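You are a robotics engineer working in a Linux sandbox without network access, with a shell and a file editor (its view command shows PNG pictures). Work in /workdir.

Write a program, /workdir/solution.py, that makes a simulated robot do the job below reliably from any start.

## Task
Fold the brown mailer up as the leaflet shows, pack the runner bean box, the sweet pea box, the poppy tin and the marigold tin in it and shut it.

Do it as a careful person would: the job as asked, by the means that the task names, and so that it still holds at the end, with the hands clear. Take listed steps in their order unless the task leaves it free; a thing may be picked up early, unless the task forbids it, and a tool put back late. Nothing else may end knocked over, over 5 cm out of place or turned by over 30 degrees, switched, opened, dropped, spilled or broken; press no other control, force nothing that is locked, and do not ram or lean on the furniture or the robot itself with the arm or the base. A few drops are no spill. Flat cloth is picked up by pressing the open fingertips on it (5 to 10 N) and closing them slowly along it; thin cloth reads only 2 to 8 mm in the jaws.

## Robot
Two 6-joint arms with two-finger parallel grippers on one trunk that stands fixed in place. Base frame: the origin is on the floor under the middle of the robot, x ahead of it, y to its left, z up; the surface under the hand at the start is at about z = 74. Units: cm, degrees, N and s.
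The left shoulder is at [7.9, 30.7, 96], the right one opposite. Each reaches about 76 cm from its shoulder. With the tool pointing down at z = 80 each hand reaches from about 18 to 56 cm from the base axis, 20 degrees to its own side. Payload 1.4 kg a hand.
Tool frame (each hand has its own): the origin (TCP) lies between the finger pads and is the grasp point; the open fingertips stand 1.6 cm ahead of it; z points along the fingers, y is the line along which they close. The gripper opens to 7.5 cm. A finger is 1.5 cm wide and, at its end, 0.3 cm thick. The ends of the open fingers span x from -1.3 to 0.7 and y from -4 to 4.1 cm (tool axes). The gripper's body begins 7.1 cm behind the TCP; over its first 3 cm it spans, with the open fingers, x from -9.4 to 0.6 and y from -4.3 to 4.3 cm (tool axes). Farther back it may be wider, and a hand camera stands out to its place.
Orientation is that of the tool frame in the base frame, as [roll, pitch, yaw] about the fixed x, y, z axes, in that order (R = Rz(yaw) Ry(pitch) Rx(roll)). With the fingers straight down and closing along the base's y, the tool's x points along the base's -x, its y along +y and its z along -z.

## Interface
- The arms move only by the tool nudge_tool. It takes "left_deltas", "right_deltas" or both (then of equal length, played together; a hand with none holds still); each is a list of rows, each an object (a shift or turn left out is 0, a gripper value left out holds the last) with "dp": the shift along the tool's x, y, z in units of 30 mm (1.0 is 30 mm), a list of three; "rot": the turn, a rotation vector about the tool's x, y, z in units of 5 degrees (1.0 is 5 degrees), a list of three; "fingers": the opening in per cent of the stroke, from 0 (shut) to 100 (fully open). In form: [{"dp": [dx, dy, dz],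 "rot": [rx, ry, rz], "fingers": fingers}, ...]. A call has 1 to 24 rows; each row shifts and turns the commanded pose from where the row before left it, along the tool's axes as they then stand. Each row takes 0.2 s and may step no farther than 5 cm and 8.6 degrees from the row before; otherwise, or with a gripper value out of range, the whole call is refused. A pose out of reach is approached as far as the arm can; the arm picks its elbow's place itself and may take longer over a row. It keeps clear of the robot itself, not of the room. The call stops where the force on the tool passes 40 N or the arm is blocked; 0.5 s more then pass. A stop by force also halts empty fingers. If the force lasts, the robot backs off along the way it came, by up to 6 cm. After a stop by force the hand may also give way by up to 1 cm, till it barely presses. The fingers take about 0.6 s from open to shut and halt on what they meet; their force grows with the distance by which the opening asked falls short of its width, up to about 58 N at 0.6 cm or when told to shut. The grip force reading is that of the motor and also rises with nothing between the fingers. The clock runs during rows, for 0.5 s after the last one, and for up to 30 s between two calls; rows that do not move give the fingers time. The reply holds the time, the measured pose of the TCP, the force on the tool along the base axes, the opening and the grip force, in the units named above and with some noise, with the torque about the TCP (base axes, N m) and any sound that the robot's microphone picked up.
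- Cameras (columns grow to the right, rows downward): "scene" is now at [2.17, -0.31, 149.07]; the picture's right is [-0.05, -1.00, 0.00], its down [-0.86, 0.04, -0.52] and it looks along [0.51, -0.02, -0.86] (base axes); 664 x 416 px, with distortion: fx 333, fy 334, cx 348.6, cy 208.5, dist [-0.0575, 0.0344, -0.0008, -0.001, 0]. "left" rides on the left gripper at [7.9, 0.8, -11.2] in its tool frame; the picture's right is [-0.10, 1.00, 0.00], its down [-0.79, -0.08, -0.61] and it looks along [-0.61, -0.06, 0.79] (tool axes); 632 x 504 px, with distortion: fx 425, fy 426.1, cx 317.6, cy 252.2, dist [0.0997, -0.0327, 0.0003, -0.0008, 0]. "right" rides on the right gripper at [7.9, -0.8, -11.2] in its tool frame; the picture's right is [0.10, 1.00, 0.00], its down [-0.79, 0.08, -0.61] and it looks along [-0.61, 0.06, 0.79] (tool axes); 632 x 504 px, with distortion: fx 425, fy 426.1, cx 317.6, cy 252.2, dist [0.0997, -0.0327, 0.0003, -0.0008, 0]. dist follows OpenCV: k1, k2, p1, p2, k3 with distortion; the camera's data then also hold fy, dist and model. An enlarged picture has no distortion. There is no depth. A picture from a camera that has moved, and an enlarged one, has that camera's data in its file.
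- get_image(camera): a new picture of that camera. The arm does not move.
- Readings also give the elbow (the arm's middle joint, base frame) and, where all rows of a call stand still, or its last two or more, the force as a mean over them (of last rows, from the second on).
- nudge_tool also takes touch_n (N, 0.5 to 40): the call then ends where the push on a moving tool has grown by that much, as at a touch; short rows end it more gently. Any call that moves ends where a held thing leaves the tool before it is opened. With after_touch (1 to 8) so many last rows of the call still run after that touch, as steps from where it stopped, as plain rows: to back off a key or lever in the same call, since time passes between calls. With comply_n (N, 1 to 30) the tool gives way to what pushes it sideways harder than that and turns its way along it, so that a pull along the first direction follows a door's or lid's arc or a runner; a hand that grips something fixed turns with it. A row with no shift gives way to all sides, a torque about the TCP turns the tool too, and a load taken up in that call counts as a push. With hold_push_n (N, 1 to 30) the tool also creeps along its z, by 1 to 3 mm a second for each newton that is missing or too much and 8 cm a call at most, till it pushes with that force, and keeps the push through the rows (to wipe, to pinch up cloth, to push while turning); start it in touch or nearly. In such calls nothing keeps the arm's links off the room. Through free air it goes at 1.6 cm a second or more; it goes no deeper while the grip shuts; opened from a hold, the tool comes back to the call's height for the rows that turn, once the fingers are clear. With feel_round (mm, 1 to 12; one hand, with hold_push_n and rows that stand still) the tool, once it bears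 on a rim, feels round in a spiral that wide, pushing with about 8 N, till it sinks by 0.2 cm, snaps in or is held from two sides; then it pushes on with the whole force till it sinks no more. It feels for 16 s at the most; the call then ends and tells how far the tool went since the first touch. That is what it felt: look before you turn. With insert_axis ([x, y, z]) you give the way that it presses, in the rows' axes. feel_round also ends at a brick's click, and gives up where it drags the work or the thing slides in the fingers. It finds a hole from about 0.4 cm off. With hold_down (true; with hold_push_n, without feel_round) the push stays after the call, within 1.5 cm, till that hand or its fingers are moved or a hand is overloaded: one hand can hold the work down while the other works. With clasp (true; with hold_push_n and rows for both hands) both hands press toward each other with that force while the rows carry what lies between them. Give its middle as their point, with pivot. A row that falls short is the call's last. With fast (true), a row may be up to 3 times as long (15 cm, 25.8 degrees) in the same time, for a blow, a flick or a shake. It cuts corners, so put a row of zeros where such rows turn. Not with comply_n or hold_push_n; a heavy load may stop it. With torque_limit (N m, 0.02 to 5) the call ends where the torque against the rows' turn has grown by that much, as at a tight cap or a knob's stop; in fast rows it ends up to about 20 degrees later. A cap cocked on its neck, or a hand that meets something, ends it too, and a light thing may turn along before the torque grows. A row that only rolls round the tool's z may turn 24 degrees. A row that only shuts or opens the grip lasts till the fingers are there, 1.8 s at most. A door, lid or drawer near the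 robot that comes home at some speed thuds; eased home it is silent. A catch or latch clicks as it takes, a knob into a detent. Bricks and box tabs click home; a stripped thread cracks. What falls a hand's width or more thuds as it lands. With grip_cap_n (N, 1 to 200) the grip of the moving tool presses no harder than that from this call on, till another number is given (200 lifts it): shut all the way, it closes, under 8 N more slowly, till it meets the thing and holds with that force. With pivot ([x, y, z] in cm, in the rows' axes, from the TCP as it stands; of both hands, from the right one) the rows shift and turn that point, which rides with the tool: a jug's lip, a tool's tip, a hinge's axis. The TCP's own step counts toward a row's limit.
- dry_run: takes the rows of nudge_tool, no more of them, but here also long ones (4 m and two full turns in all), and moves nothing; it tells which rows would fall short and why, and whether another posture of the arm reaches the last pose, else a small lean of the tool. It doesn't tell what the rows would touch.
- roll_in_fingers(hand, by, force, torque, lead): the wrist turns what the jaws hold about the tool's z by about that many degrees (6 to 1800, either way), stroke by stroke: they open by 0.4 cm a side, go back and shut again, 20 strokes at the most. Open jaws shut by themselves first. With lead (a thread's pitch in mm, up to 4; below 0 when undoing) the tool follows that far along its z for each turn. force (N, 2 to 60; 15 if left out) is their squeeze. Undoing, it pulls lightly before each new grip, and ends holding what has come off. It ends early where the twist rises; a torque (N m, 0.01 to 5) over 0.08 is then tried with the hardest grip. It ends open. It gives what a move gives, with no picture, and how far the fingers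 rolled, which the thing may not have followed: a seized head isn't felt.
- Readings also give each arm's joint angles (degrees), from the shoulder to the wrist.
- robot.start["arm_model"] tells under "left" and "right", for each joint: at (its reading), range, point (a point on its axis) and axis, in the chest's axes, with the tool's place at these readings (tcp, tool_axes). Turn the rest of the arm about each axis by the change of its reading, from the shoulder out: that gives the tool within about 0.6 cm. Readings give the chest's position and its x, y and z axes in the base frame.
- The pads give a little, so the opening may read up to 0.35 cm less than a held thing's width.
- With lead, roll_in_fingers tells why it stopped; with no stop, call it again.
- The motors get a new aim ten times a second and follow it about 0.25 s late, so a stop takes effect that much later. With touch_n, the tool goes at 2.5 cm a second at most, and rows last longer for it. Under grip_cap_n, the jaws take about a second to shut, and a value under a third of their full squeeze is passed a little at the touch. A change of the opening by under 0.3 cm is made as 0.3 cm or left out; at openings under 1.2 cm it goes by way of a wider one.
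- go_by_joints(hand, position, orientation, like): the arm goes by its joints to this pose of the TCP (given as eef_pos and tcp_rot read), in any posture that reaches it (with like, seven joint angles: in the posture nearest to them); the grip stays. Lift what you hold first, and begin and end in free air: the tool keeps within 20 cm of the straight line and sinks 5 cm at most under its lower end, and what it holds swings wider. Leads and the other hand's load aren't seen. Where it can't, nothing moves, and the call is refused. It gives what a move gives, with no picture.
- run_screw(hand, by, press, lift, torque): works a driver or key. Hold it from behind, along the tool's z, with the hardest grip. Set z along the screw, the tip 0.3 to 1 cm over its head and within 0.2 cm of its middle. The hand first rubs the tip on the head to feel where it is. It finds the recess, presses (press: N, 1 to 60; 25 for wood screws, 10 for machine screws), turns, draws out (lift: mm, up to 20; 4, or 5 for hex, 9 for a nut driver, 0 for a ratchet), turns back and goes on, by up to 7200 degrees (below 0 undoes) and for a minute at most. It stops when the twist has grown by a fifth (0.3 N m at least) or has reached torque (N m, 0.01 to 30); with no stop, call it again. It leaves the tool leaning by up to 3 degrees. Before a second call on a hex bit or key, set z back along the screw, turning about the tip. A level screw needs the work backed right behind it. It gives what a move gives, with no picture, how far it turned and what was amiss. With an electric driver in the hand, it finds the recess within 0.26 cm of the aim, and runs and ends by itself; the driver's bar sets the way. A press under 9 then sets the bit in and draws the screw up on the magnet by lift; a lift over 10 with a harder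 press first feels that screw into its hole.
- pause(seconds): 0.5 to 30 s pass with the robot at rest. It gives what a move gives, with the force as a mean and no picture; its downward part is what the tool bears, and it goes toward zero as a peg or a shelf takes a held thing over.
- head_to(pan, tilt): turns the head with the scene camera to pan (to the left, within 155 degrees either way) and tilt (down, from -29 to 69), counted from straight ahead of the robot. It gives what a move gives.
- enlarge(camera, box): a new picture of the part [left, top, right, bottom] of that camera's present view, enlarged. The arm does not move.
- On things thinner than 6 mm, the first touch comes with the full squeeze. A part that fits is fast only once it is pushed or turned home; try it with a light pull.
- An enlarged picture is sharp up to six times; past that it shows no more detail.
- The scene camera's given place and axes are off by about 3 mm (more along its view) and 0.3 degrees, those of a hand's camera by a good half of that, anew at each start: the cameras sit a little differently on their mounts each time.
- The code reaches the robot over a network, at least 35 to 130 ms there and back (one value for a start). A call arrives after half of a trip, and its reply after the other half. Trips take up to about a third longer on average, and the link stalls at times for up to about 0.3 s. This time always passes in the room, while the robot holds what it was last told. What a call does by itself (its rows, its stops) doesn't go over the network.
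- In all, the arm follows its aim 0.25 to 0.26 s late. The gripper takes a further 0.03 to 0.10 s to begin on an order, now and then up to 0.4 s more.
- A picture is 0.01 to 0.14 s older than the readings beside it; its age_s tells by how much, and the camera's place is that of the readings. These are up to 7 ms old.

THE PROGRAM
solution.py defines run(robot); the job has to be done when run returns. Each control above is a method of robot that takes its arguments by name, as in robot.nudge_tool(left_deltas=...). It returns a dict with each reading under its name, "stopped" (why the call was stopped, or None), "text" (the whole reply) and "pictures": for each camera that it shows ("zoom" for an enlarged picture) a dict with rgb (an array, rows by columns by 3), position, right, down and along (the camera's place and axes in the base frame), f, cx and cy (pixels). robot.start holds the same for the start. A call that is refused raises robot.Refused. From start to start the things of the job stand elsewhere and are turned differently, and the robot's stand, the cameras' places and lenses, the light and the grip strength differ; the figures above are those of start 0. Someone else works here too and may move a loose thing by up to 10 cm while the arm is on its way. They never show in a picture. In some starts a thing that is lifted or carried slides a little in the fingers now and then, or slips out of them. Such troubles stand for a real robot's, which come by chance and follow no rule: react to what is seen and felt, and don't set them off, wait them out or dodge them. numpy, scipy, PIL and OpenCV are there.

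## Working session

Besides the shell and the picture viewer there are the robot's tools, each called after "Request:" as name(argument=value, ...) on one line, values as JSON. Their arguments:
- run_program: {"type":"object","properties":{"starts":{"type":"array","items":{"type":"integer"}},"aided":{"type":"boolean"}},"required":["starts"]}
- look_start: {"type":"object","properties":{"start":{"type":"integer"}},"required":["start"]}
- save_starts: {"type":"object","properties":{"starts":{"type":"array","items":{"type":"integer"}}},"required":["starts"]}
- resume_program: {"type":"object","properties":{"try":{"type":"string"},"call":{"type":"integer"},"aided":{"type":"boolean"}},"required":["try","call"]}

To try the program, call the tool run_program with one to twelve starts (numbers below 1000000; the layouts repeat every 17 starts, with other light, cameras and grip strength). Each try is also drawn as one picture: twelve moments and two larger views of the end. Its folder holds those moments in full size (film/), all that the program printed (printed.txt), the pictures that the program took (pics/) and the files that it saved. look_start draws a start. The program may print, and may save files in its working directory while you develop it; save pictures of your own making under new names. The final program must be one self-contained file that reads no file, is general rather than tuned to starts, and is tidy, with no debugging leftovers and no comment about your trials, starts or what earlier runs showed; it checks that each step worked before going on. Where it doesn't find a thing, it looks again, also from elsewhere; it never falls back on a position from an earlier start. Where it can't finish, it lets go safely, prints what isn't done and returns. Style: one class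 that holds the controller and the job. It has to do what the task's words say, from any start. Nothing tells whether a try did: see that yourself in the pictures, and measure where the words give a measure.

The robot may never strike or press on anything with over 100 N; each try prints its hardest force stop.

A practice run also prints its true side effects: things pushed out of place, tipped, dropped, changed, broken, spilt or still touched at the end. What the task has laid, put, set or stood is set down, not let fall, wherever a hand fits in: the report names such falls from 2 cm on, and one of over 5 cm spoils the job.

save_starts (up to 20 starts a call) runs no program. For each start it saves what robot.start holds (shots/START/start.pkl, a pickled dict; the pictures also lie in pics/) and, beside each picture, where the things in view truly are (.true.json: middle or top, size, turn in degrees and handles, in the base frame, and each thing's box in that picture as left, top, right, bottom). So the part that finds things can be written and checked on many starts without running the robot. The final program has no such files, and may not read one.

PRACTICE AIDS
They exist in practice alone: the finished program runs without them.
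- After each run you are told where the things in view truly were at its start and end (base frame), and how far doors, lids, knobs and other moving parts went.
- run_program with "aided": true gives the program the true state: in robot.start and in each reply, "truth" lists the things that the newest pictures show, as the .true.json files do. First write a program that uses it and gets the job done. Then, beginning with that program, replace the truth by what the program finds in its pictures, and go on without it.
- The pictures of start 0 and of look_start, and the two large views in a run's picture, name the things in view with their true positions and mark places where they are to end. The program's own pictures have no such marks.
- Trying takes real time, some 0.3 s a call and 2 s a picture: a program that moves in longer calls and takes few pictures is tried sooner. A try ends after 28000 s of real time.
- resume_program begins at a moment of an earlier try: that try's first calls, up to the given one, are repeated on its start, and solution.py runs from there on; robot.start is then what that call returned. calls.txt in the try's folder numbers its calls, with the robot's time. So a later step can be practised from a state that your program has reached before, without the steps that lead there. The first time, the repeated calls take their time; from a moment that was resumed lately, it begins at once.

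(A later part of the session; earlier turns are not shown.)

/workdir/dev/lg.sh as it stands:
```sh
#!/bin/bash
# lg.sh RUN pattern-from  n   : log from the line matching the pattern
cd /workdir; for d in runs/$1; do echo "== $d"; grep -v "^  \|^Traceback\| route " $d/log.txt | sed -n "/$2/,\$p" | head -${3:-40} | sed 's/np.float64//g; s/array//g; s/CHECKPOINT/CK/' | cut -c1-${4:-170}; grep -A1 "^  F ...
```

Request:
run_program(starts=[30,28,24,26,19], aided=true)

```text
start 30: the program ran to its end; ended at 975 s after 400 calls; force stops 0; side effects: none; picture: runs/074_start30/film.png
truly, at the start (base frame, cm): brown mailer middle [27.0, 11.5, 74.1], turned -123.0 degrees; runner bean box middle [42.6, 44.3, 75.0], turned -136.0 degrees; brown mailer inside top [27.3, 11.3, 74.3], turned -123.0 degrees; sweet pea box middle [31.2, 42.4, 74.9], turned -174.0 degrees; poppy tin middle [41.3, -24.1, 74.8], turned -62.0 degrees; marigold tin middle [23.2, -31.4, 74.8], turned -159.0 degrees; brown mailer right back ear middle [27.4, -3.3, 74.1], turned to 0.0 degrees (shut 90.0, open 0.0); brown mailer right lid wing middle [35.2, -7.1, 74.1], turned to 0.0 degrees (shut 90.0, open 0.0); brown mailer right outer wall middle [19.9, 0.6, 74.1], turned to -0.0 degrees (shut 90.0, open 0.0); brown mailer right wall top middle [18.1, -2.1, 74.1], turned to 0.0 degrees (shut 90.0, open 0.0); brown mailer right inner wall middle [16.4, -4.8, 74.1], turned to 0.0 degrees (shut 90.0, open 0.0); brown mailer back wall middle [34.2, 6.8, 74.1], turned to -0.0 degrees (shut 90.0, open 0.0); brown mailer left outer wall middle [34.1, 22.4, 74.1], turned to -0.0 degrees (shut 90.0, open 0.0); brown mailer left front ear middle [26.6, 26.4, 74.1], turned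 to -0.0 degrees (shut 90.0, open 0.0); brown mailer left wall top middle [35.8, 25.1, 74.1], turned to 0.0 degrees (shut 90.0, open 0.0); brown mailer lid middle [41.2, 2.3, 74.1], turned to -0.0 degrees (shut 90.0, open 0.0)
truly, at the end (base frame, cm): brown mailer middle [21.8, 16.8, 74.1], turned -90.0 degrees; sweet pea box middle [23.4, 12.9, 75.2], turned -178.0 degrees; brown mailer left wall top middle [21.8, 26.6, 80.0], turned to 80.4 degrees (shut 90.0, open 0.0); brown mailer tuck flap middle [16.4, 16.8, 87.9], turned to -4.1 degrees (shut 90.0, open 0.0); brown mailer lid middle [22.8, 16.8, 83.1], turned to 53.3 degrees (shut 90.0, open 0.0); brown mailer back wall middle [27.4, 16.8, 77.1], turned to 91.2 degrees (shut 90.0, open 0.0); brown mailer right lid wing middle [21.5, 8.0, 81.5], turned to 94.0 degrees (shut 90.0, open 0.0); brown mailer right wall top middle [21.8, 7.1, 80.0], turned to 80.4 degrees (shut 90.0, open 0.0); brown mailer right inner wall middle [21.8, 7.4, 77.2], turned to 98.8 degrees (shut 90.0, open 0.0); brown mailer right outer wall middle [21.8, 6.7, 77.1], turned to 89.6 degrees (shut 90.0, open 0.0)
truly, parts that move: brown mailer right back ear turns from 90 (shut) to 0 (open) degrees: 0 at the start, -23.1 to 151 on the way, 89.5 at the end; brown mailer right lid wing turns from 90 (shut) to 0 (open) degrees: 0 at the start, 0 to 164.9 on the way, 94 at the end; brown mailer right outer wall turns from 90 (shut) to 0 (open) degrees: -0 at the start, -0 to 90.4 on the way, 89.6 at the end; brown mailer right wall top turns from 90 (shut) to 0 (open) degrees: 0 at the start, 0 to 96.8 on the way, 80.4 at the end; brown mailer right inner wall turns from 90 (shut) to 0 (open) degrees: 0 at the start, -0.2 to 110.5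 on the way, 98.8 at the end; brown mailer back wall turns from 90 (shut) to 0 (open) degrees: -0 at the start, -0 to 145.9 on the way, 91.2 at the end; brown mailer left outer wall turns from 90 (shut) to 0 (open) degrees: -0 at the start, -0 to 90.6 on the way, 89.6 at the end; brown mailer left front ear turns from 90 (shut) to 0 (open) degrees: -0 at the start, -8.8 to 163.6 on the way, 89.5 at the end
Looking again: a move was cut short.
Looking again: a move was cut short.
FAILED Unfinished('the card does not stay as it should')

start 28: the program ran to its end; ended at 1000 s after 403 calls; force stops 0; side effects: none; picture: runs/074_start28/film.png
truly, at the start (base frame, cm): brown mailer middle [55.2, -15.1, 74.1], turned 109.0 degrees; runner bean box middle [73.7, 17.8, 75.0], turned -89.0 degrees; brown mailer inside top [54.8, -15.3, 74.3], turned 109.0 degrees; sweet pea box middle [40.6, 11.4, 74.9], turned 163.0 degrees; poppy tin middle [64.3, -47.7, 74.8], turned 128.0 degrees; marigold tin middle [50.9, -40.0, 74.8], turned -94.0 degrees; brown mailer right inner wall middle [48.8, 3.2, 74.1], turned to 0.0 degrees (shut 90.0, open 0.0); brown mailer right back ear middle [43.2, -6.3, 74.1], turned to 0.0 degrees (shut 90.0, open 0.0); brown mailer right lid wing middle [35.4, -10.3, 74.1], turned to 0.0 degrees (shut 90.0, open 0.0); brown mailer right wall top middle [49.8, 0.2, 74.1], turned to 0.0 degrees (shut 90.0, open 0.0); brown mailer right outer wall middle [50.9, -2.9, 74.1], turned to -0.0 degrees (shut 90.0, open 0.0); brown mailer right front ear middle [59.1, -0.8, 74.1], turned to -0.0 degrees (shut 90.0, open 0.0); brown mailer lid middle [39.1, -20.7, 74.1], turned to -0.0 degrees (shut 90.0, open 0.0); brown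 mailer back wall middle [47.1, -17.9, 74.1], turned to -0.0 degrees (shut 90.0, open 0.0); brown mailer tuck flap middle [31.6, -23.3, 74.1], turned to -0.0 degrees (shut 90.0, open 0.0); brown mailer left lid wing middle [42.7, -31.2, 74.1], turned to 0.0 degrees (shut 90.0, open 0.0)
truly, at the end (base frame, cm): sweet pea box middle [42.7, -5.3, 75.2], turned -176.0 degrees; brown mailer right wall top middle [43.1, -12.1, 80.0], turned to 79.3 degrees (shut 90.0, open 0.0); brown mailer right outer wall middle [43.1, -12.4, 77.1], turned to 89.6 degrees (shut 90.0, open 0.0); brown mailer right inner wall middle [43.0, -11.7, 77.2], turned to 99.8 degrees (shut 90.0, open 0.0); drain plate middle [49.0, 76.5, 74.9], turned -90.0 degrees
truly, parts that move: brown mailer right inner wall turns from 90 (shut) to 0 (open) degrees: 0 at the start, 0 to 112 on the way, 99.8 at the end; brown mailer right back ear turns from 90 (shut) to 0 (open) degrees: 0 at the start, -19.1 to 154.8 on the way, 89.5 at the end; brown mailer right lid wing turns from 90 (shut) to 0 (open) degrees: 0 at the start, 0 to 162.8 on the way, 94.1 at the end; brown mailer right wall top turns from 90 (shut) to 0 (open) degrees: 0 at the start, 0 to 94.3 on the way, 79.3 at the end; brown mailer right outer wall turns from 90 (shut) to 0 (open) degrees: -0 at the start, -0 to 90.6 on the way, 89.6 at the end; brown mailer right front ear turns from 90 (shut) to 0 (open) degrees: -0 at the start, -14.8 to 160.2 on the way, 89.5 at the end; brown mailer lid turns from 90 (shut) to 0 (open) degrees: -0 at the start, -8.3 to 91.5 on the way, 91.5 at the end; brown mailer back wall turns from 90 (shut) to 0 (open) degrees: -0 at the start, -0 to 144.5 on the way, 90.9 at the end

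start 24: the program ran to its end; ended at 971 s after 435 calls; force stops 1, the hardest at 41 N; side effects: none; picture: runs/074_start24/film.png
truly, at the start (base frame, cm): brown mailer middle [46.2, -4.8, 74.1], turned -161.0 degrees; runner bean box middle [40.8, 14.5, 75.0], turned 20.0 degrees; brown mailer inside top [46.3, -5.2, 74.3], turned -161.0 degrees; sweet pea box middle [44.5, 27.7, 74.9], turned 178.0 degrees; poppy tin middle [39.0, -46.4, 74.8], turned 137.0 degrees; marigold tin middle [35.0, -33.7, 74.8], turned -121.0 degrees; brown mailer right inner wall middle [27.8, -11.1, 74.1], turned to 0.0 degrees (shut 90.0, open 0.0); brown mailer right wall top middle [30.8, -10.1, 74.1], turned to 0.0 degrees (shut 90.0, open 0.0); brown mailer right back ear middle [37.3, -16.7, 74.1], turned to 0.0 degrees (shut 90.0, open 0.0); brown mailer right outer wall middle [33.9, -9.0, 74.1], turned to -0.0 degrees (shut 90.0, open 0.0); brown mailer right lid wing middle [41.2, -24.5, 74.1], turned to 0.0 degrees (shut 90.0, open 0.0); brown mailer right front ear middle [31.9, -0.8, 74.1], turned to -0.0 degrees (shut 90.0, open 0.0); brown mailer back wall middle [48.9, -12.9, 74.1], turned to -0.0 degrees (shut 90.0, open 0.0); brown mailer lid middle [51.6, -20.9, 74.1], turned to -0.0 degrees (shut 90.0, open 0.0); brown mailer front wall middle [43.4, 3.2, 74.1], turned to 0.0 degrees (shut 90.0, open 0.0); brown mailer tuck flap middle [54.2, -28.5, 74.1], turned to -0.0 degrees (shut 90.0, open 0.0)
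truly, at the end (base frame, cm): brown mailer middle [27.0, -6.0, 74.1], turned -73.0 degrees; runner bean box middle [27.1, -2.1, 75.3], turned 17.0 degrees; sweet pea box middle [29.4, -9.2, 75.2], turned -155.0 degrees; brown mailer right wall top middle [29.8, -15.3, 80.0], turned to 87.5 degrees (shut 90.0, open 0.0); brown mailer right outer wall middle [29.9, -15.6, 77.1], turned to 89.5 degrees (shut 90.0, open 0.0); brown mailer right inner wall middle [29.7, -15.0, 77.1], turned to 91.8 degrees (shut 90.0, open 0.0); brown mailer tuck flap middle [24.3, -6.8, 89.1], turned to 61.1 degrees (shut 90.0, open 0.0); drain plate middle [39.0, 76.5, 74.9], turned -90.0 degrees; brown mailer lid middle [29.5, -5.2, 84.6], turned to 30.8 degrees (shut 90.0, open 0.0); brown mailer front wall middle [21.6, -7.6, 77.0], turned to 89.6 degrees (shut 90.0, open 0.0)
truly, parts that move: brown mailer right inner wall turns from 90 (shut) to 0 (open) degrees: 0 at the start, 0 to 111.8 on the way, 91.8 at the end; brown mailer right wall top turns from 90 (shut) to 0 (open) degrees: 0 at the start, 0 to 93.7 on the way, 87.5 at the end; brown mailer right back ear turns from 90 (shut) to 0 (open) degrees: 0 at the start, -14.7 to 155.7 on the way, 89.5 at the end; brown mailer right outer wall turns from 90 (shut) to 0 (open) degrees: -0 at the start, -0 to 90.7 on the way, 89.5 at the end; brown mailer right lid wing turns from 90 (shut) to 0 (open) degrees: 0 at the start, 0 to 169.1 on the way, 97.5 at the end; brown mailer right front ear turns from 90 (shut) to 0 (open) degrees: -0 at the start, -14.3 to 160.7 on the way, 89.5 at the end; brown mailer back wall turns from 90 (shut) to 0 (open) degrees: -0 at the start, -0 to 143.1 on the way, 91.3 at the end; brown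 mailer lid turns from 90 (shut) to 0 (open) degrees: -0 at the start, -5.5 to 56.9 on the way, 30.8 at the end
Looking again: a move was cut short.
Looking again: a move was cut short.
FAILED Unfinished('the card does not stay as it should')

start 26: the program ran to its end; ended at 863 s after 360 calls; force stops 0; side effects: none; picture: runs/074_start26/film.png
truly, at the start (base frame, cm): brown mailer middle [31.3, -0.2, 74.1], turned -99.0 degrees; runner bean box middle [32.8, 36.5, 75.0], turned 43.0 degrees; brown mailer inside top [31.7, -0.3, 74.3], turned -99.0 degrees; sweet pea box middle [48.8, 18.0, 74.9], turned -130.0 degrees; poppy tin middle [40.0, -32.6, 74.8], turned -169.0 degrees; marigold tin middle [39.7, -22.1, 74.8], turned -69.0 degrees; brown mailer right outer wall middle [29.1, -13.1, 74.1], turned to -0.0 degrees (shut 90.0, open 0.0); brown mailer right wall top middle [28.6, -16.3, 74.1], turned to 0.0 degrees (shut 90.0, open 0.0); brown mailer right inner wall middle [28.1, -19.4, 74.1], turned to 0.0 degrees (shut 90.0, open 0.0); brown mailer right back ear middle [37.6, -13.7, 74.1], turned to 0.0 degrees (shut 90.0, open 0.0); brown mailer left front ear middle [25.0, 13.2, 74.1], turned to -0.0 degrees (shut 90.0, open 0.0); brown mailer front wall middle [22.9, 1.2, 74.1], turned to 0.0 degrees (shut 90.0, open 0.0); brown mailer right front ear middle [21.0, -10.9, 74.1], turned to -0.0 degrees (shut 90.0, open 0.0); brown mailer left outer wall middle [33.4, 12.6, 74.1], turned to -0.0 degrees (shut 90.0, open 0.0); brown mailer left wall top middle [34.0, 15.8, 74.1], turned to 0.0 degrees (shut 90.0, open 0.0); brown mailer left inner wall middle [34.5, 18.9, 74.1], turned to 0.0 degrees (shut 90.0,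 open 0.0)
truly, at the end (base frame, cm): sweet pea box middle [41.7, -4.2, 75.2], turned 176.0 degrees; brown mailer right wall top middle [41.3, -11.1, 80.0], turned to 80.2 degrees (shut 90.0, open 0.0); brown mailer right outer wall middle [41.3, -11.4, 77.1], turned to 89.6 degrees (shut 90.0, open 0.0); drain plate middle [34.0, 81.5, 74.9], turned -90.0 degrees; brown mailer right inner wall middle [41.3, -10.7, 77.2], turned to 98.9 degrees (shut 90.0, open 0.0); brown mailer left wall top middle [42.1, 8.4, 80.0], turned to 80.2 degrees (shut 90.0, open 0.0)
truly, parts that move: brown mailer right outer wall turns from 90 (shut) to 0 (open) degrees: -0 at the start, -0 to 90.7 on the way, 89.6 at the end; brown mailer right wall top turns from 90 (shut) to 0 (open) degrees: 0 at the start, -0.3 to 98.6 on the way, 80.2 at the end; brown mailer right inner wall turns from 90 (shut) to 0 (open) degrees: 0 at the start, -0.4 to 110.5 on the way, 98.9 at the end; brown mailer right back ear turns from 90 (shut) to 0 (open) degrees: 0 at the start, -21 to 156.7 on the way, 89.5 at the end; brown mailer left front ear turns from 90 (shut) to 0 (open) degrees: -0 at the start, -19 to 168.4 on the way, 89.7 at the end; brown mailer front wall turns from 90 (shut) to 0 (open) degrees: 0 at the start, 0 to 144.7 on the way, 89.2 at the end; brown mailer right front ear turns from 90 (shut) to 0 (open) degrees: -0 at the start, -18.3 to 167.5 on the way, 89.5 at the end; brown mailer left outer wall turns from 90 (shut) to 0 (open) degrees: -0 at the start, -0 to 90.7 on the way, 89.6 at the end

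start 19: the program ran to its end; ended at 817 s after 340 calls; force stops 0; side effects: none; picture: runs/074_start19/film.png
truly, at the start (base frame, cm): brown mailer middle [32.7, -10.1, 74.1], turned -87.0 degrees; runner bean box middle [51.4, 31.8, 75.0], turned -116.0 degrees; brown mailer inside top [33.1, -10.1, 74.3], turned -87.0 degrees; sweet pea box middle [47.2, 10.4, 74.9], turned 110.0 degrees; poppy tin middle [40.0, -43.3, 74.8], turned 119.0 degrees; marigold tin middle [48.1, -28.1, 74.8], turned 106.0 degrees; brown mailer right wall top middle [33.5, -26.3, 74.1], turned to 0.0 degrees (shut 90.0, open 0.0); brown mailer right outer wall middle [33.4, -23.1, 74.1], turned to -0.0 degrees (shut 90.0, open 0.0); brown mailer right inner wall middle [33.7, -29.5, 74.1], turned to 0.0 degrees (shut 90.0, open 0.0); brown mailer right front ear middle [24.9, -22.8, 74.1], turned to -0.0 degrees (shut 90.0, open 0.0); brown mailer right back ear middle [41.7, -21.9, 74.1], turned to 0.0 degrees (shut 90.0, open 0.0); brown mailer front wall middle [24.2, -10.6, 74.1], turned to 0.0 degrees (shut 90.0, open 0.0); brown mailer back wall middle [41.2, -9.7, 74.1], turned to -0.0 degrees (shut 90.0, open 0.0); brown mailer right lid wing middle [50.3, -20.3, 74.1], turned to 0.0 degrees (shut 90.0, open 0.0); brown mailer lid middle [49.6, -9.2, 74.1], turned to -0.0 degrees (shut 90.0, open 0.0); brown mailer left front ear middle [23.6, 1.6, 74.1], turned to -0.0 degrees (shut 90.0, open 0.0)
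truly, at the end (base frame, cm): brown mailer middle [43.3, -4.0, 74.1], turned -72.0 degrees; runner bean box middle [42.2, -0.5, 75.3], turned -163.0 degrees; brown mailer inside top [43.6, -3.9, 74.3], turned -72.0 degrees; sweet pea box middle [44.0, -6.9, 75.2], turned -164.0 degrees; poppy tin middle [42.2, -1.1, 77.1], turned -161.0 degrees; marigold tin middle [43.9, -7.5, 76.9], turned -162.0 degrees; drain plate middle [34.0, 76.5, 74.9], turned -90.0 degrees; brown mailer right front ear middle [43.3, -14.3, 76.9], turned to 89.5 degrees (shut 90.0, open 0.0); brown mailer right wall top middle [46.3, -13.3, 80.0], turned to 79.7 degrees (shut 90.0, open 0.0); brown mailer right outer wall middle [46.5, -13.6, 77.1], turned to 89.6 degrees (shut 90.0, open 0.0); brown mailer right lid wing middle [49.6, -11.7, 85.6], turned to 81.8 degrees (shut 90.0, open 0.0); brown mailer right inner wall middle [46.2, -12.9, 77.2], turned to 99.5 degrees (shut 90.0, open 0.0)
truly, parts that move: brown mailer right wall top turns from 90 (shut) to 0 (open) degrees: 0 at the start, 0 to 95.6 on the way, 79.7 at the end; brown mailer right outer wall turns from 90 (shut) to 0 (open) degrees: -0 at the start, -0 to 90.9 on the way, 89.6 at the end; brown mailer right inner wall turns from 90 (shut) to 0 (open) degrees: 0 at the start, 0 to 111.3 on the way, 99.5 at the end; brown mailer right front ear turns from 90 (shut) to 0 (open) degrees: -0 at the start, -8.5 to 162.4 on the way, 89.5 at the end; brown mailer right back ear turns from 90 (shut) to 0 (open) degrees: 0 at the start, -8.4 to 160 on the way, 89.5 at the end; brown mailer front wall turns from 90 (shut) to 0 (open) degrees: 0 at the start, 0 to 141.2 on the way, 89.4 at the end; brown mailer back wall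 turns from 90 (shut) to 0 (open) degrees: -0 at the start, -0 to 144.9 on the way, 89.4 at the end; brown mailer right lid wing turns from 90 (shut) to 0 (open) degrees: 0 at the start, -0.1 to 137.2 on the way, 81.8 at the end
Looking again: a move was cut short.
Looking again: a move was cut short.
Looking again: a move was cut short.
FAILED Unfinished('the card does not stay as it should')
```

```bash
cd /workdir && cp -r src bak/src_074 && for s in 30 24 19; do dev/lg.sh 074_start$s 'CHECKPOINT pack' 34 230 | sed -E 's/ (low|lwt|liw|row|rwt|riw|lfe|rfe|lbe|rbe|fw):[0-9]+//g' ; done
```

```text
== runs/074_start30
[671/298] CK pack 074_start30 call 298
[680/301] gripped 0.88 0.22 {low:90} l(-9.8 -1.2 3.3) F(-1 -0 0) r(4.0 6.2 19.0) F(1 -1 1) box -0.4 -0.2 0.2/-0
[685/302] twisted {low:90 l:-6 tf:86} l(-10.0 -1.2 3.3) F(-1 1 -0) r(3.7 5.9 17.2) F(2 -2 2) box -0.8 0.2 0.2/1
[709/307] LOOK12 40.9 3.9/-90 front:66 back:90 flap:42 mis 0.000 | err 0.4 0.1/0 
[720/309] twisted {rbe:90 rlw:2 l:-2 llw:120 tf:33} l(-7.7 3.4 12.1) F(-4 -2 -0) r(11.9 5.8 12.3) F(-0 1 0) box -0.4 -0.3 0.2/-0
[736/312] wing free {rbe:90 l:-2 llw:63} l(-12.6 4.6 11.6) F(-3 5 -1) box -0.5 -0.1 0.2/-1
[740/313] wing pinched 1.43 {rbe:90 l:-2 llw:161 tf:31} l(-5.8 5.8 11.9) F(-0 -6 2) r(12.0 5.9 12.3) F(-0 0 2) box -0.4 0.1 0.2/-2
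[743/314] twisted {rbe:90 rlw:118 llw:165 tf:32} l(-5.8 5.9 11.9) F(-0 -0 2) r(7.5 3.6 12.4) F(3 -1 -0) box -0.3 0.2 0.2/-1
[760/317] wing free {rbe:90 rlw:64 llw:164 tf:32} r(12.7 4.4 11.8) F(2 4 -0) box -0.1 0.5 0.2/1
[762/318] !! ['stopped in row 7 (left hand): the held thing left the tool; the commanded pose is now the measured one']
[765/319] !! ['stopped in row 8 (right hand): the held thing left the tool; the commanded pose is now the measured one']
[766/320] !! ['stopped in row 1 (right hand): the held thing left the tool; the commanded pose is now the measured one']
[769/321] wing pinched 1.23 {rbe:90 rlw:51 llw:162 tf:40} l(-7.5 6.2 11.5) F(-7 -6 3) r(8.9 8.2 11.5) F(10 -5 3) box -0.6 2.1 0.3/14 tilt 2
[790/327] LOOK13 43.1 4.5/-75 front:90 back:90 flap:42 lw:98 rw:72 mis 0.000 | err 0.4 0.1/0 
[801/330] wing pinched 1.12 {rbe:90 rlw:138 bw:90 llw:172 tf:18} l(-5.5 5.8 12.5) F(-3 -2 2) r(5.9 5.2 11.8) F(-0 -5 1) box -2.9 0.1 0.2/-3
[823/335] LOOK14 42.0 9.7/-73 front:90 back:92 lid:-6 flap:42 lw:96 rw:82 mis 0.000 | err 0.5 -0.0/0 lid:-0 lw:104 flap:32
[834/338] wing pinched 1.10 {rbe:90 rlw:165 l:-4 llw:171 tf:19} l(-5.6 5.7 12.1) F(-2 -1 1) r(5.7 5.5 12.0) F(1 9 0) box -1.5 -0.6 0.3/-3 tilt 2
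[856/343] LOOK15 41.5 11.5/-73 front:90 back:92 lid:-9 flap:47 lw:99 rw:94 mis 0.000 | err 0.4 -0.0/1 lid:-1 flap:32
[856/343] CK crease 074_start30 call 343
[866/346] lid 10 62 {rbe:90 rlw:94 bw:91 l:13 llw:103 tf:44} l(-0.1 2.6 19.3) F(2 2 3) r(0.8 7.0 2.8) F(-0 -1 1) box -2.8 -1.3 0.1/1
[868/347] lid 30 72 {rbe:90 rlw:94 bw:91 l:33 llw:103 tf:62} l(-0.1 -1.1 16.7) F(3 1 6) r(0.8 7.0 2.8) F(-1 -1 -0) box -2.8 -1.3 0.1/1
[869/348] lid 46 80 {rbe:90 rlw:94 bw:91 l:56 llw:103 tf:62} l(-0.1 -3.5 13.0) F(1 -2 4) r(0.4 6.7 2.7) F(1 -5 2) box -2.9 -0.9 0.1/1
[870/349] lid 53 98 {rbe:90 rlw:94 bw:91 l:69 tf:62} l(-0.7 -3.2 10.6) F(2 -5 5) r(0.2 7.1 3.5) F(-0 7 2) box -3.1 0.1 0.1/-3
[871/350] lid 57 114 {rbe:90 rlw:94 bw:91 l:75 tf:57} l(-1.3 -2.4 9.8) F(-3 -8 4) r(0.1 7.3 3.9) F(0 9 2) box -3.4 0.9 0.1/-8
[872/351] lid 68 112 {rbe:90 rlw:94 bw:91 l:69 tf:42} l(0.7 0.5 10.7) F(0 -1 3) r(0.0 6.4 3.7) F(1 4 0) box -3.5 0.3 0.1/-10
[875/353] taken {rbe:90 rlw:94 bw:91 l:81 tf:42} l(0.2 -5.1 8.1) F(3 4 2) r(0.4 6.4 2.2) F(-1 2 -1) box -3.5 -4.8 0.1/-24
[878/354] pressed {rbe:90 rlw:94 bw:91 l:87 tf:18} l(-0.2 -5.7 6.4) F(-0 3 26) box -3.5 -4.8 0.1/-24
[887/358] LOOK16 35.5 13.2/-97 front:94 back:88 lid:54 flap:32 lw:99 rw:94 mis 0.000 | err 0.4 -0.3/0 
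[898/361] lid 53 98 {rbe:90 rlw:94 bw:90 l:65 llw:103 tf:40} l(-0.1 -1.4 12.1) F(1 -1 1) r(0.3 6.1 2.7) F(1 1 0) box -0.4 -0.6 0.1/-1
[899/362] lid 57 114 {rbe:90 rlw:94 bw:91 l:52 llw:103 tf:40} l(0.2 1.3 12.8) F(1 -2 1) r(0.3 4.0 2.6) F(0 0 1) box -0.5 -2.7 0.1/-3
[900/363] lid 68 112 {rbe:90 rlw:94 bw:91 l:52 llw:103 tf:40} l(0.4 1.8 11.8) F(0 -1 -1) r(0.3 4.0 2.6) F(-1 2 1) box -0.6 -2.7 0.1/-3
[903/365] taken {rbe:90 rlw:94 bw:91 l:78 llw:103 tf:40} l(-0.1 -5.0 8.4) F(0 0 1) r(0.5 6.4 2.5) F(1 -1 0) box -0.8 -6.5 0.1/-3
[905/366] pressed {rlw:94 bw:91 l:87 llw:103 tf:23} l(-0.3 -5.7 6.5) F(-1 5 27) box -0.8 -6.5 0.1/-3
[914/370] LOOK17 31.7 14.0/-100 front:90 back:130 lid:6 flap:43 lw:99 rw:95 mis 0.021 | err 0.3 2.6/0 back:91 lid:53 flap:32
line 1888, in run;line 1885, in chain;line 1772, in do_lid;line 1714, in repeat;
== runs/074_start24
[732/346] CK pack 074_start24 call 346
[742/349] gripped 0.87 0.21 {fw:89} l(-9.6 -1.4 3.5) F(1 0 -0) r(4.2 5.8 18.4) F(0 -2 0) box 0.1 -0.4 0.2/-0
[746/350] twisted {l:-6 tf:85} l(-9.8 -1.4 3.5) F(-1 1 2) r(3.8 6.1 17.1) F(3 -1 4) box -0.1 -0.2 0.2/1
[770/355] LOOK13 40.8 -3.4/-89 front:88 back:89 flap:40 mis 0.000 | err 0.0 0.4/0 ri:91 rt:88
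[781/357] twisted {riw:91 rlw:3 tf:37 llw:120} l(-7.4 3.3 12.3) F(-5 -2 1) r(11.8 5.8 11.9) F(-0 1 1) box 0.1 -0.2 0.2/-0
[797/360] wing free {riw:91 rlw:2 llw:64} l(-12.6 4.4 11.7) F(-1 0 1) box -0.0 -0.0 0.2/-1
[801/361] wing pinched 1.16 {riw:91 rlw:2 tf:39 llw:164} l(-6.0 5.7 11.8) F(-1 4 1) r(11.9 5.8 11.9) F(1 -0 0) box 0.2 -0.0 0.2/-1
[805/362] twisted {riw:91 rlw:118 tf:36 llw:165} l(-5.9 5.8 11.7) F(-1 -1 -0) r(7.8 3.3 12.0) F(5 -2 0) box 0.1 -0.0 0.2/-2
[821/365] wing free {riw:91 rlw:63 tf:39 llw:165} r(12.7 4.4 11.5) F(2 4 -1) box 0.2 0.2 0.2/-1
[825/366] !! ['stopped in row 13 (right hand): the held thing left the tool; the commanded pose is now the measured one']
[826/367] wing pinched 1.38 {riw:91 rlw:162 l:-3 tf:33 llw:166} l(-6.0 5.9 11.7) F(-2 -1 -0) r(6.0 5.8 11.7) F(0 -6 1) box -0.1 0.1 0.2/-1
[847/373] LOOK14 41.2 -3.4/-90 front:90 back:90 flap:39 lw:99 rw:100 mis 0.000 | err 0.0 0.4/0 ri:91 rt:88
[847/373] CK crease 074_start24 call 373
[855/376] lid 10 62 {riw:91 rlw:98 bw:91 l:10 tf:61} l(-0.0 2.9 19.4) F(1 1 4) r(0.6 6.7 2.1) F(-0 2 -0) box -0.0 -0.5 0.1/0
[857/377] lid 30 72 {riw:91 rlw:97 bw:91 l:29 tf:74 llw:98} l(-0.1 -0.5 16.6) F(2 0 3) r(0.6 6.7 2.1) F(-0 2 -1) box -0.0 -0.5 0.1/0
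[858/378] lid 46 80 {riw:91 rlw:97 bw:91 l:47 tf:78 llw:98} l(-0.3 -2.5 13.5) F(-0 -2 4) r(0.5 6.6 2.3) F(0 2 -0) box -0.0 -0.5 0.1/0
[859/379] lid 53 98 {riw:91 rlw:97 bw:91 l:53 tf:104 llw:98} l(-0.2 -2.1 11.8) F(-1 -5 4) r(0.5 6.5 2.3) F(0 5 -0) box -0.0 -0.5 0.1/0
[860/380] lid 57 114 {riw:91 rlw:96 bw:91 l:23 tf:57 llw:96} l(-0.7 1.3 11.8) F(-1 -1 0) r(0.1 4.9 2.2) F(0 3 -0) box -0.0 -2.1 0.1/-3
[861/381] lid 68 112 {riw:91 rlw:96 bw:90 l:22 tf:70 llw:96} l(-0.4 1.6 11.1) F(5 1 1) r(0.1 4.9 2.2) F(-1 2 -2) box -0.0 -2.2 0.1/-2
[864/383] taken {riw:91 rlw:96 bw:91 l:32 tf:58 llw:96} l(0.4 -3.3 9.5) F(-0 0 5) r(0.4 6.3 2.4) F(0 -1 0) box 0.6 -3.0 0.1/2
[867/384] pressed {riw:91 rlw:96 bw:90 l:32 tf:76 llw:96} l(0.1 -2.6 7.6) F(-2 -2 23) box 0.6 -3.0 0.2/2
[876/388] LOOK15 39.2 -2.7/-100 front:88 back:95 lid:12 flap:52 lw:93 rw:98 mis 0.000 | err 0.0 0.5/0 ri:92 rt:88
[884/391] lid 10 62 {riw:92 rlw:96 bw:89 l:24 tf:58 llw:91} l(-0.2 0.7 18.2) F(-2 -3 -1) r(0.6 6.6 2.4) F(1 1 -0) box -0.0 -0.5 0.1/-0
[886/392] lid 30 72 {riw:92 rlw:96 bw:90 l:42 tf:69 llw:91} l(-0.2 -2.2 14.9) F(3 4 2) r(0.6 6.6 2.4) F(0 1 0) box -0.0 -0.5 0.1/-0
[887/393] lid 46 80 {riw:92 rlw:96 bw:91 l:53 tf:79 llw:91} l(-0.4 -3.1 12.4) F(2 0 4) r(0.5 6.5 2.4) F(1 2 0) box -0.0 -0.5 0.1/-0
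[888/394] lid 53 98 {riw:92 rlw:96 bw:91 l:44 tf:112 llw:91} l(-0.3 -2.1 11.0) F(2 0 2) r(0.4 6.4 2.5) F(-2 5 -2) box -0.0 -0.5 0.1/-0
[889/395] lid 57 114 {riw:92 rlw:96 bw:91 l:23 tf:56 llw:91} l(0.0 0.8 12.0) F(-2 -3 1) r(0.3 4.4 2.5) F(-2 3 -1) box -0.1 -2.5 0.1/-2
[890/396] lid 68 112 {riw:92 rlw:96 bw:90 l:22 tf:71 llw:91} l(0.3 1.2 11.1) F(3 1 1) r(0.3 4.3 2.5) F(0 1 1) box -0.1 -2.6 0.1/-2
[893/398] taken {riw:92 rlw:96 bw:91 l:33 tf:55 llw:91} l(0.7 -3.7 9.2) F(-1 1 4) r(0.5 6.5 2.3) F(0 -1 0) box 0.4 -3.3 0.1/0
[895/399] pressed {rwt:88 rlw:96 bw:89 l:54 tf:68 llw:91} l(0.7 -1.5 7.1) F(-2 -0 18) box 0.4 -3.1 1.6/0 tilt 15
[898/400] !! ['stopped in row 10 (left hand): the held thing left the tool; the commanded pose is now the measured one']
[907/406] LOOK16 36.1 -2.0/-98 front:73 back:91 lid:29 flap:48 lw:88 rw:92 mis 0.051 | err -0.0 2.1/0 ri:92 rt:88
[907/407] LOOK17 34.4 -1.7/-98 front:89 back:91 lid:21 flap:52 lw:93 rw:93 mis 0.000 | err -0.0 0.4/0 ri:92 rt:88
[921/410] lid 30 72 {riw:92 rlw:96 bw:90 l:36 tf:70 llw:91} l(-0.4 -1.5 15.8) F(0 -1 2) r(0.6 6.6 2.4) F(-0 1 -1) box 0.0 -0.4 0.1/-0
line 1888, in run;line 1885, in chain;line 1772, in do_lid;line 1714, in repeat;
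== runs/074_start19
[663/297] CK pack 074_start19 call 297
[672/300] gripped 0.86 0.22 {fw:89 tf:2} l(-9.7 -1.4 3.4) F(-1 1 2) r(4.1 5.6 18.9) F(-1 -1 0) box 0.3 -0.3 0.2/0
[676/301] twisted {fw:89 l:-7 tf:88} l(-9.8 -1.3 3.4) F(-0 0 1) r(4.0 5.9 17.4) F(1 -1 3) box 0.2 -0.1 0.1/1
[700/306] LOOK12 41.1 -3.6/-90 front:88 back:90 flap:41 mis 0.000 | err -0.3 0.3/-0 
[711/308] twisted {rwt:80 llw:119 tf:38} l(-7.5 3.4 12.7) F(-4 -2 1) r(12.0 5.6 12.1) F(-1 0 -0) box 0.3 -0.2 0.2/-1
[727/311] wing free {rwt:80 llw:64} l(-12.7 4.4 11.9) F(1 1 0) box 0.2 -0.0 0.1/-2
[730/312] wing pinched 1.13 {rwt:80 llw:164 tf:41} l(-5.9 5.5 12.0) F(-2 -2 2) r(12.1 5.7 12.1) F(1 -0 -0) box 0.5 -0.1 0.1/-1
[734/313] twisted {rwt:80 rlw:119 llw:164 tf:39} l(-5.9 5.6 12.0) F(-0 -0 0) r(7.6 3.3 12.2) F(6 -2 0) box 0.5 -0.0 0.1/0
[750/316] wing free {rwt:80 rlw:64 llw:164 tf:41} r(12.6 4.1 11.4) F(0 2 -0) box 0.7 0.3 0.2/1
[753/317] wing pinched 1.13 {rwt:80 rlw:136 l:-2 llw:163 tf:41} l(-6.5 6.0 11.8) F(-2 -1 1) r(5.9 5.1 11.2) F(1 -3 0) box 1.0 1.7 0.1/12
[773/321] LOOK13 43.5 -3.7/-72 front:89 back:90 flap:42 lw:98 rw:82 mis 0.000 | err -0.2 0.3/0 
[779/322] !! ['right hand out of reach, approached as far as the arm can: row 24 (row 24: joint 6 at its end (1 is at the sho']
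[779/322] INTERRUPTED a move was cut short
[781/323] !! ['right hand out of reach, approached as far as the arm can: row 4 (row 4: joint 6 at its end (1 is at the shoul']
[788/327] LOOK14 43.6 -3.7/-72 front:89 back:90 flap:43 lw:98 rw:82 mis 0.000 | err -0.2 0.4/0 
[794/328] !! ['right hand out of reach, approached as far as the arm can: row 24 (row 24: joint 6 at its end (1 is at the sho']
[794/328] INTERRUPTED a move was cut short
[795/329] !! ['right hand out of reach, approached as far as the arm can: row 4 (row 4: joint 6 at its end (1 is at the shoul']
[802/333] LOOK15 43.6 -3.7/-72 front:89 back:90 flap:43 lw:98 rw:82 mis 0.000 | err -0.2 0.4/0 
[808/334] !! ['right hand out of reach, approached as far as the arm can: row 24 (row 24: joint 6 at its end (1 is at the sho']
[808/334] INTERRUPTED a move was cut short
[809/335] !! ['right hand out of reach, approached as far as the arm can: row 4 (row 4: joint 6 at its end (1 is at the shoul']
[816/339] LOOK16 43.6 -3.7/-72 front:89 back:90 flap:43 lw:98 rw:82 mis 0.000 | err -0.2 0.4/0 
<run_path>.Unfinished: the card does not stay as it should
line 1888, in run;line 1885, in chain;line 1769, in do_creases;line 1714, in repeat;
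```

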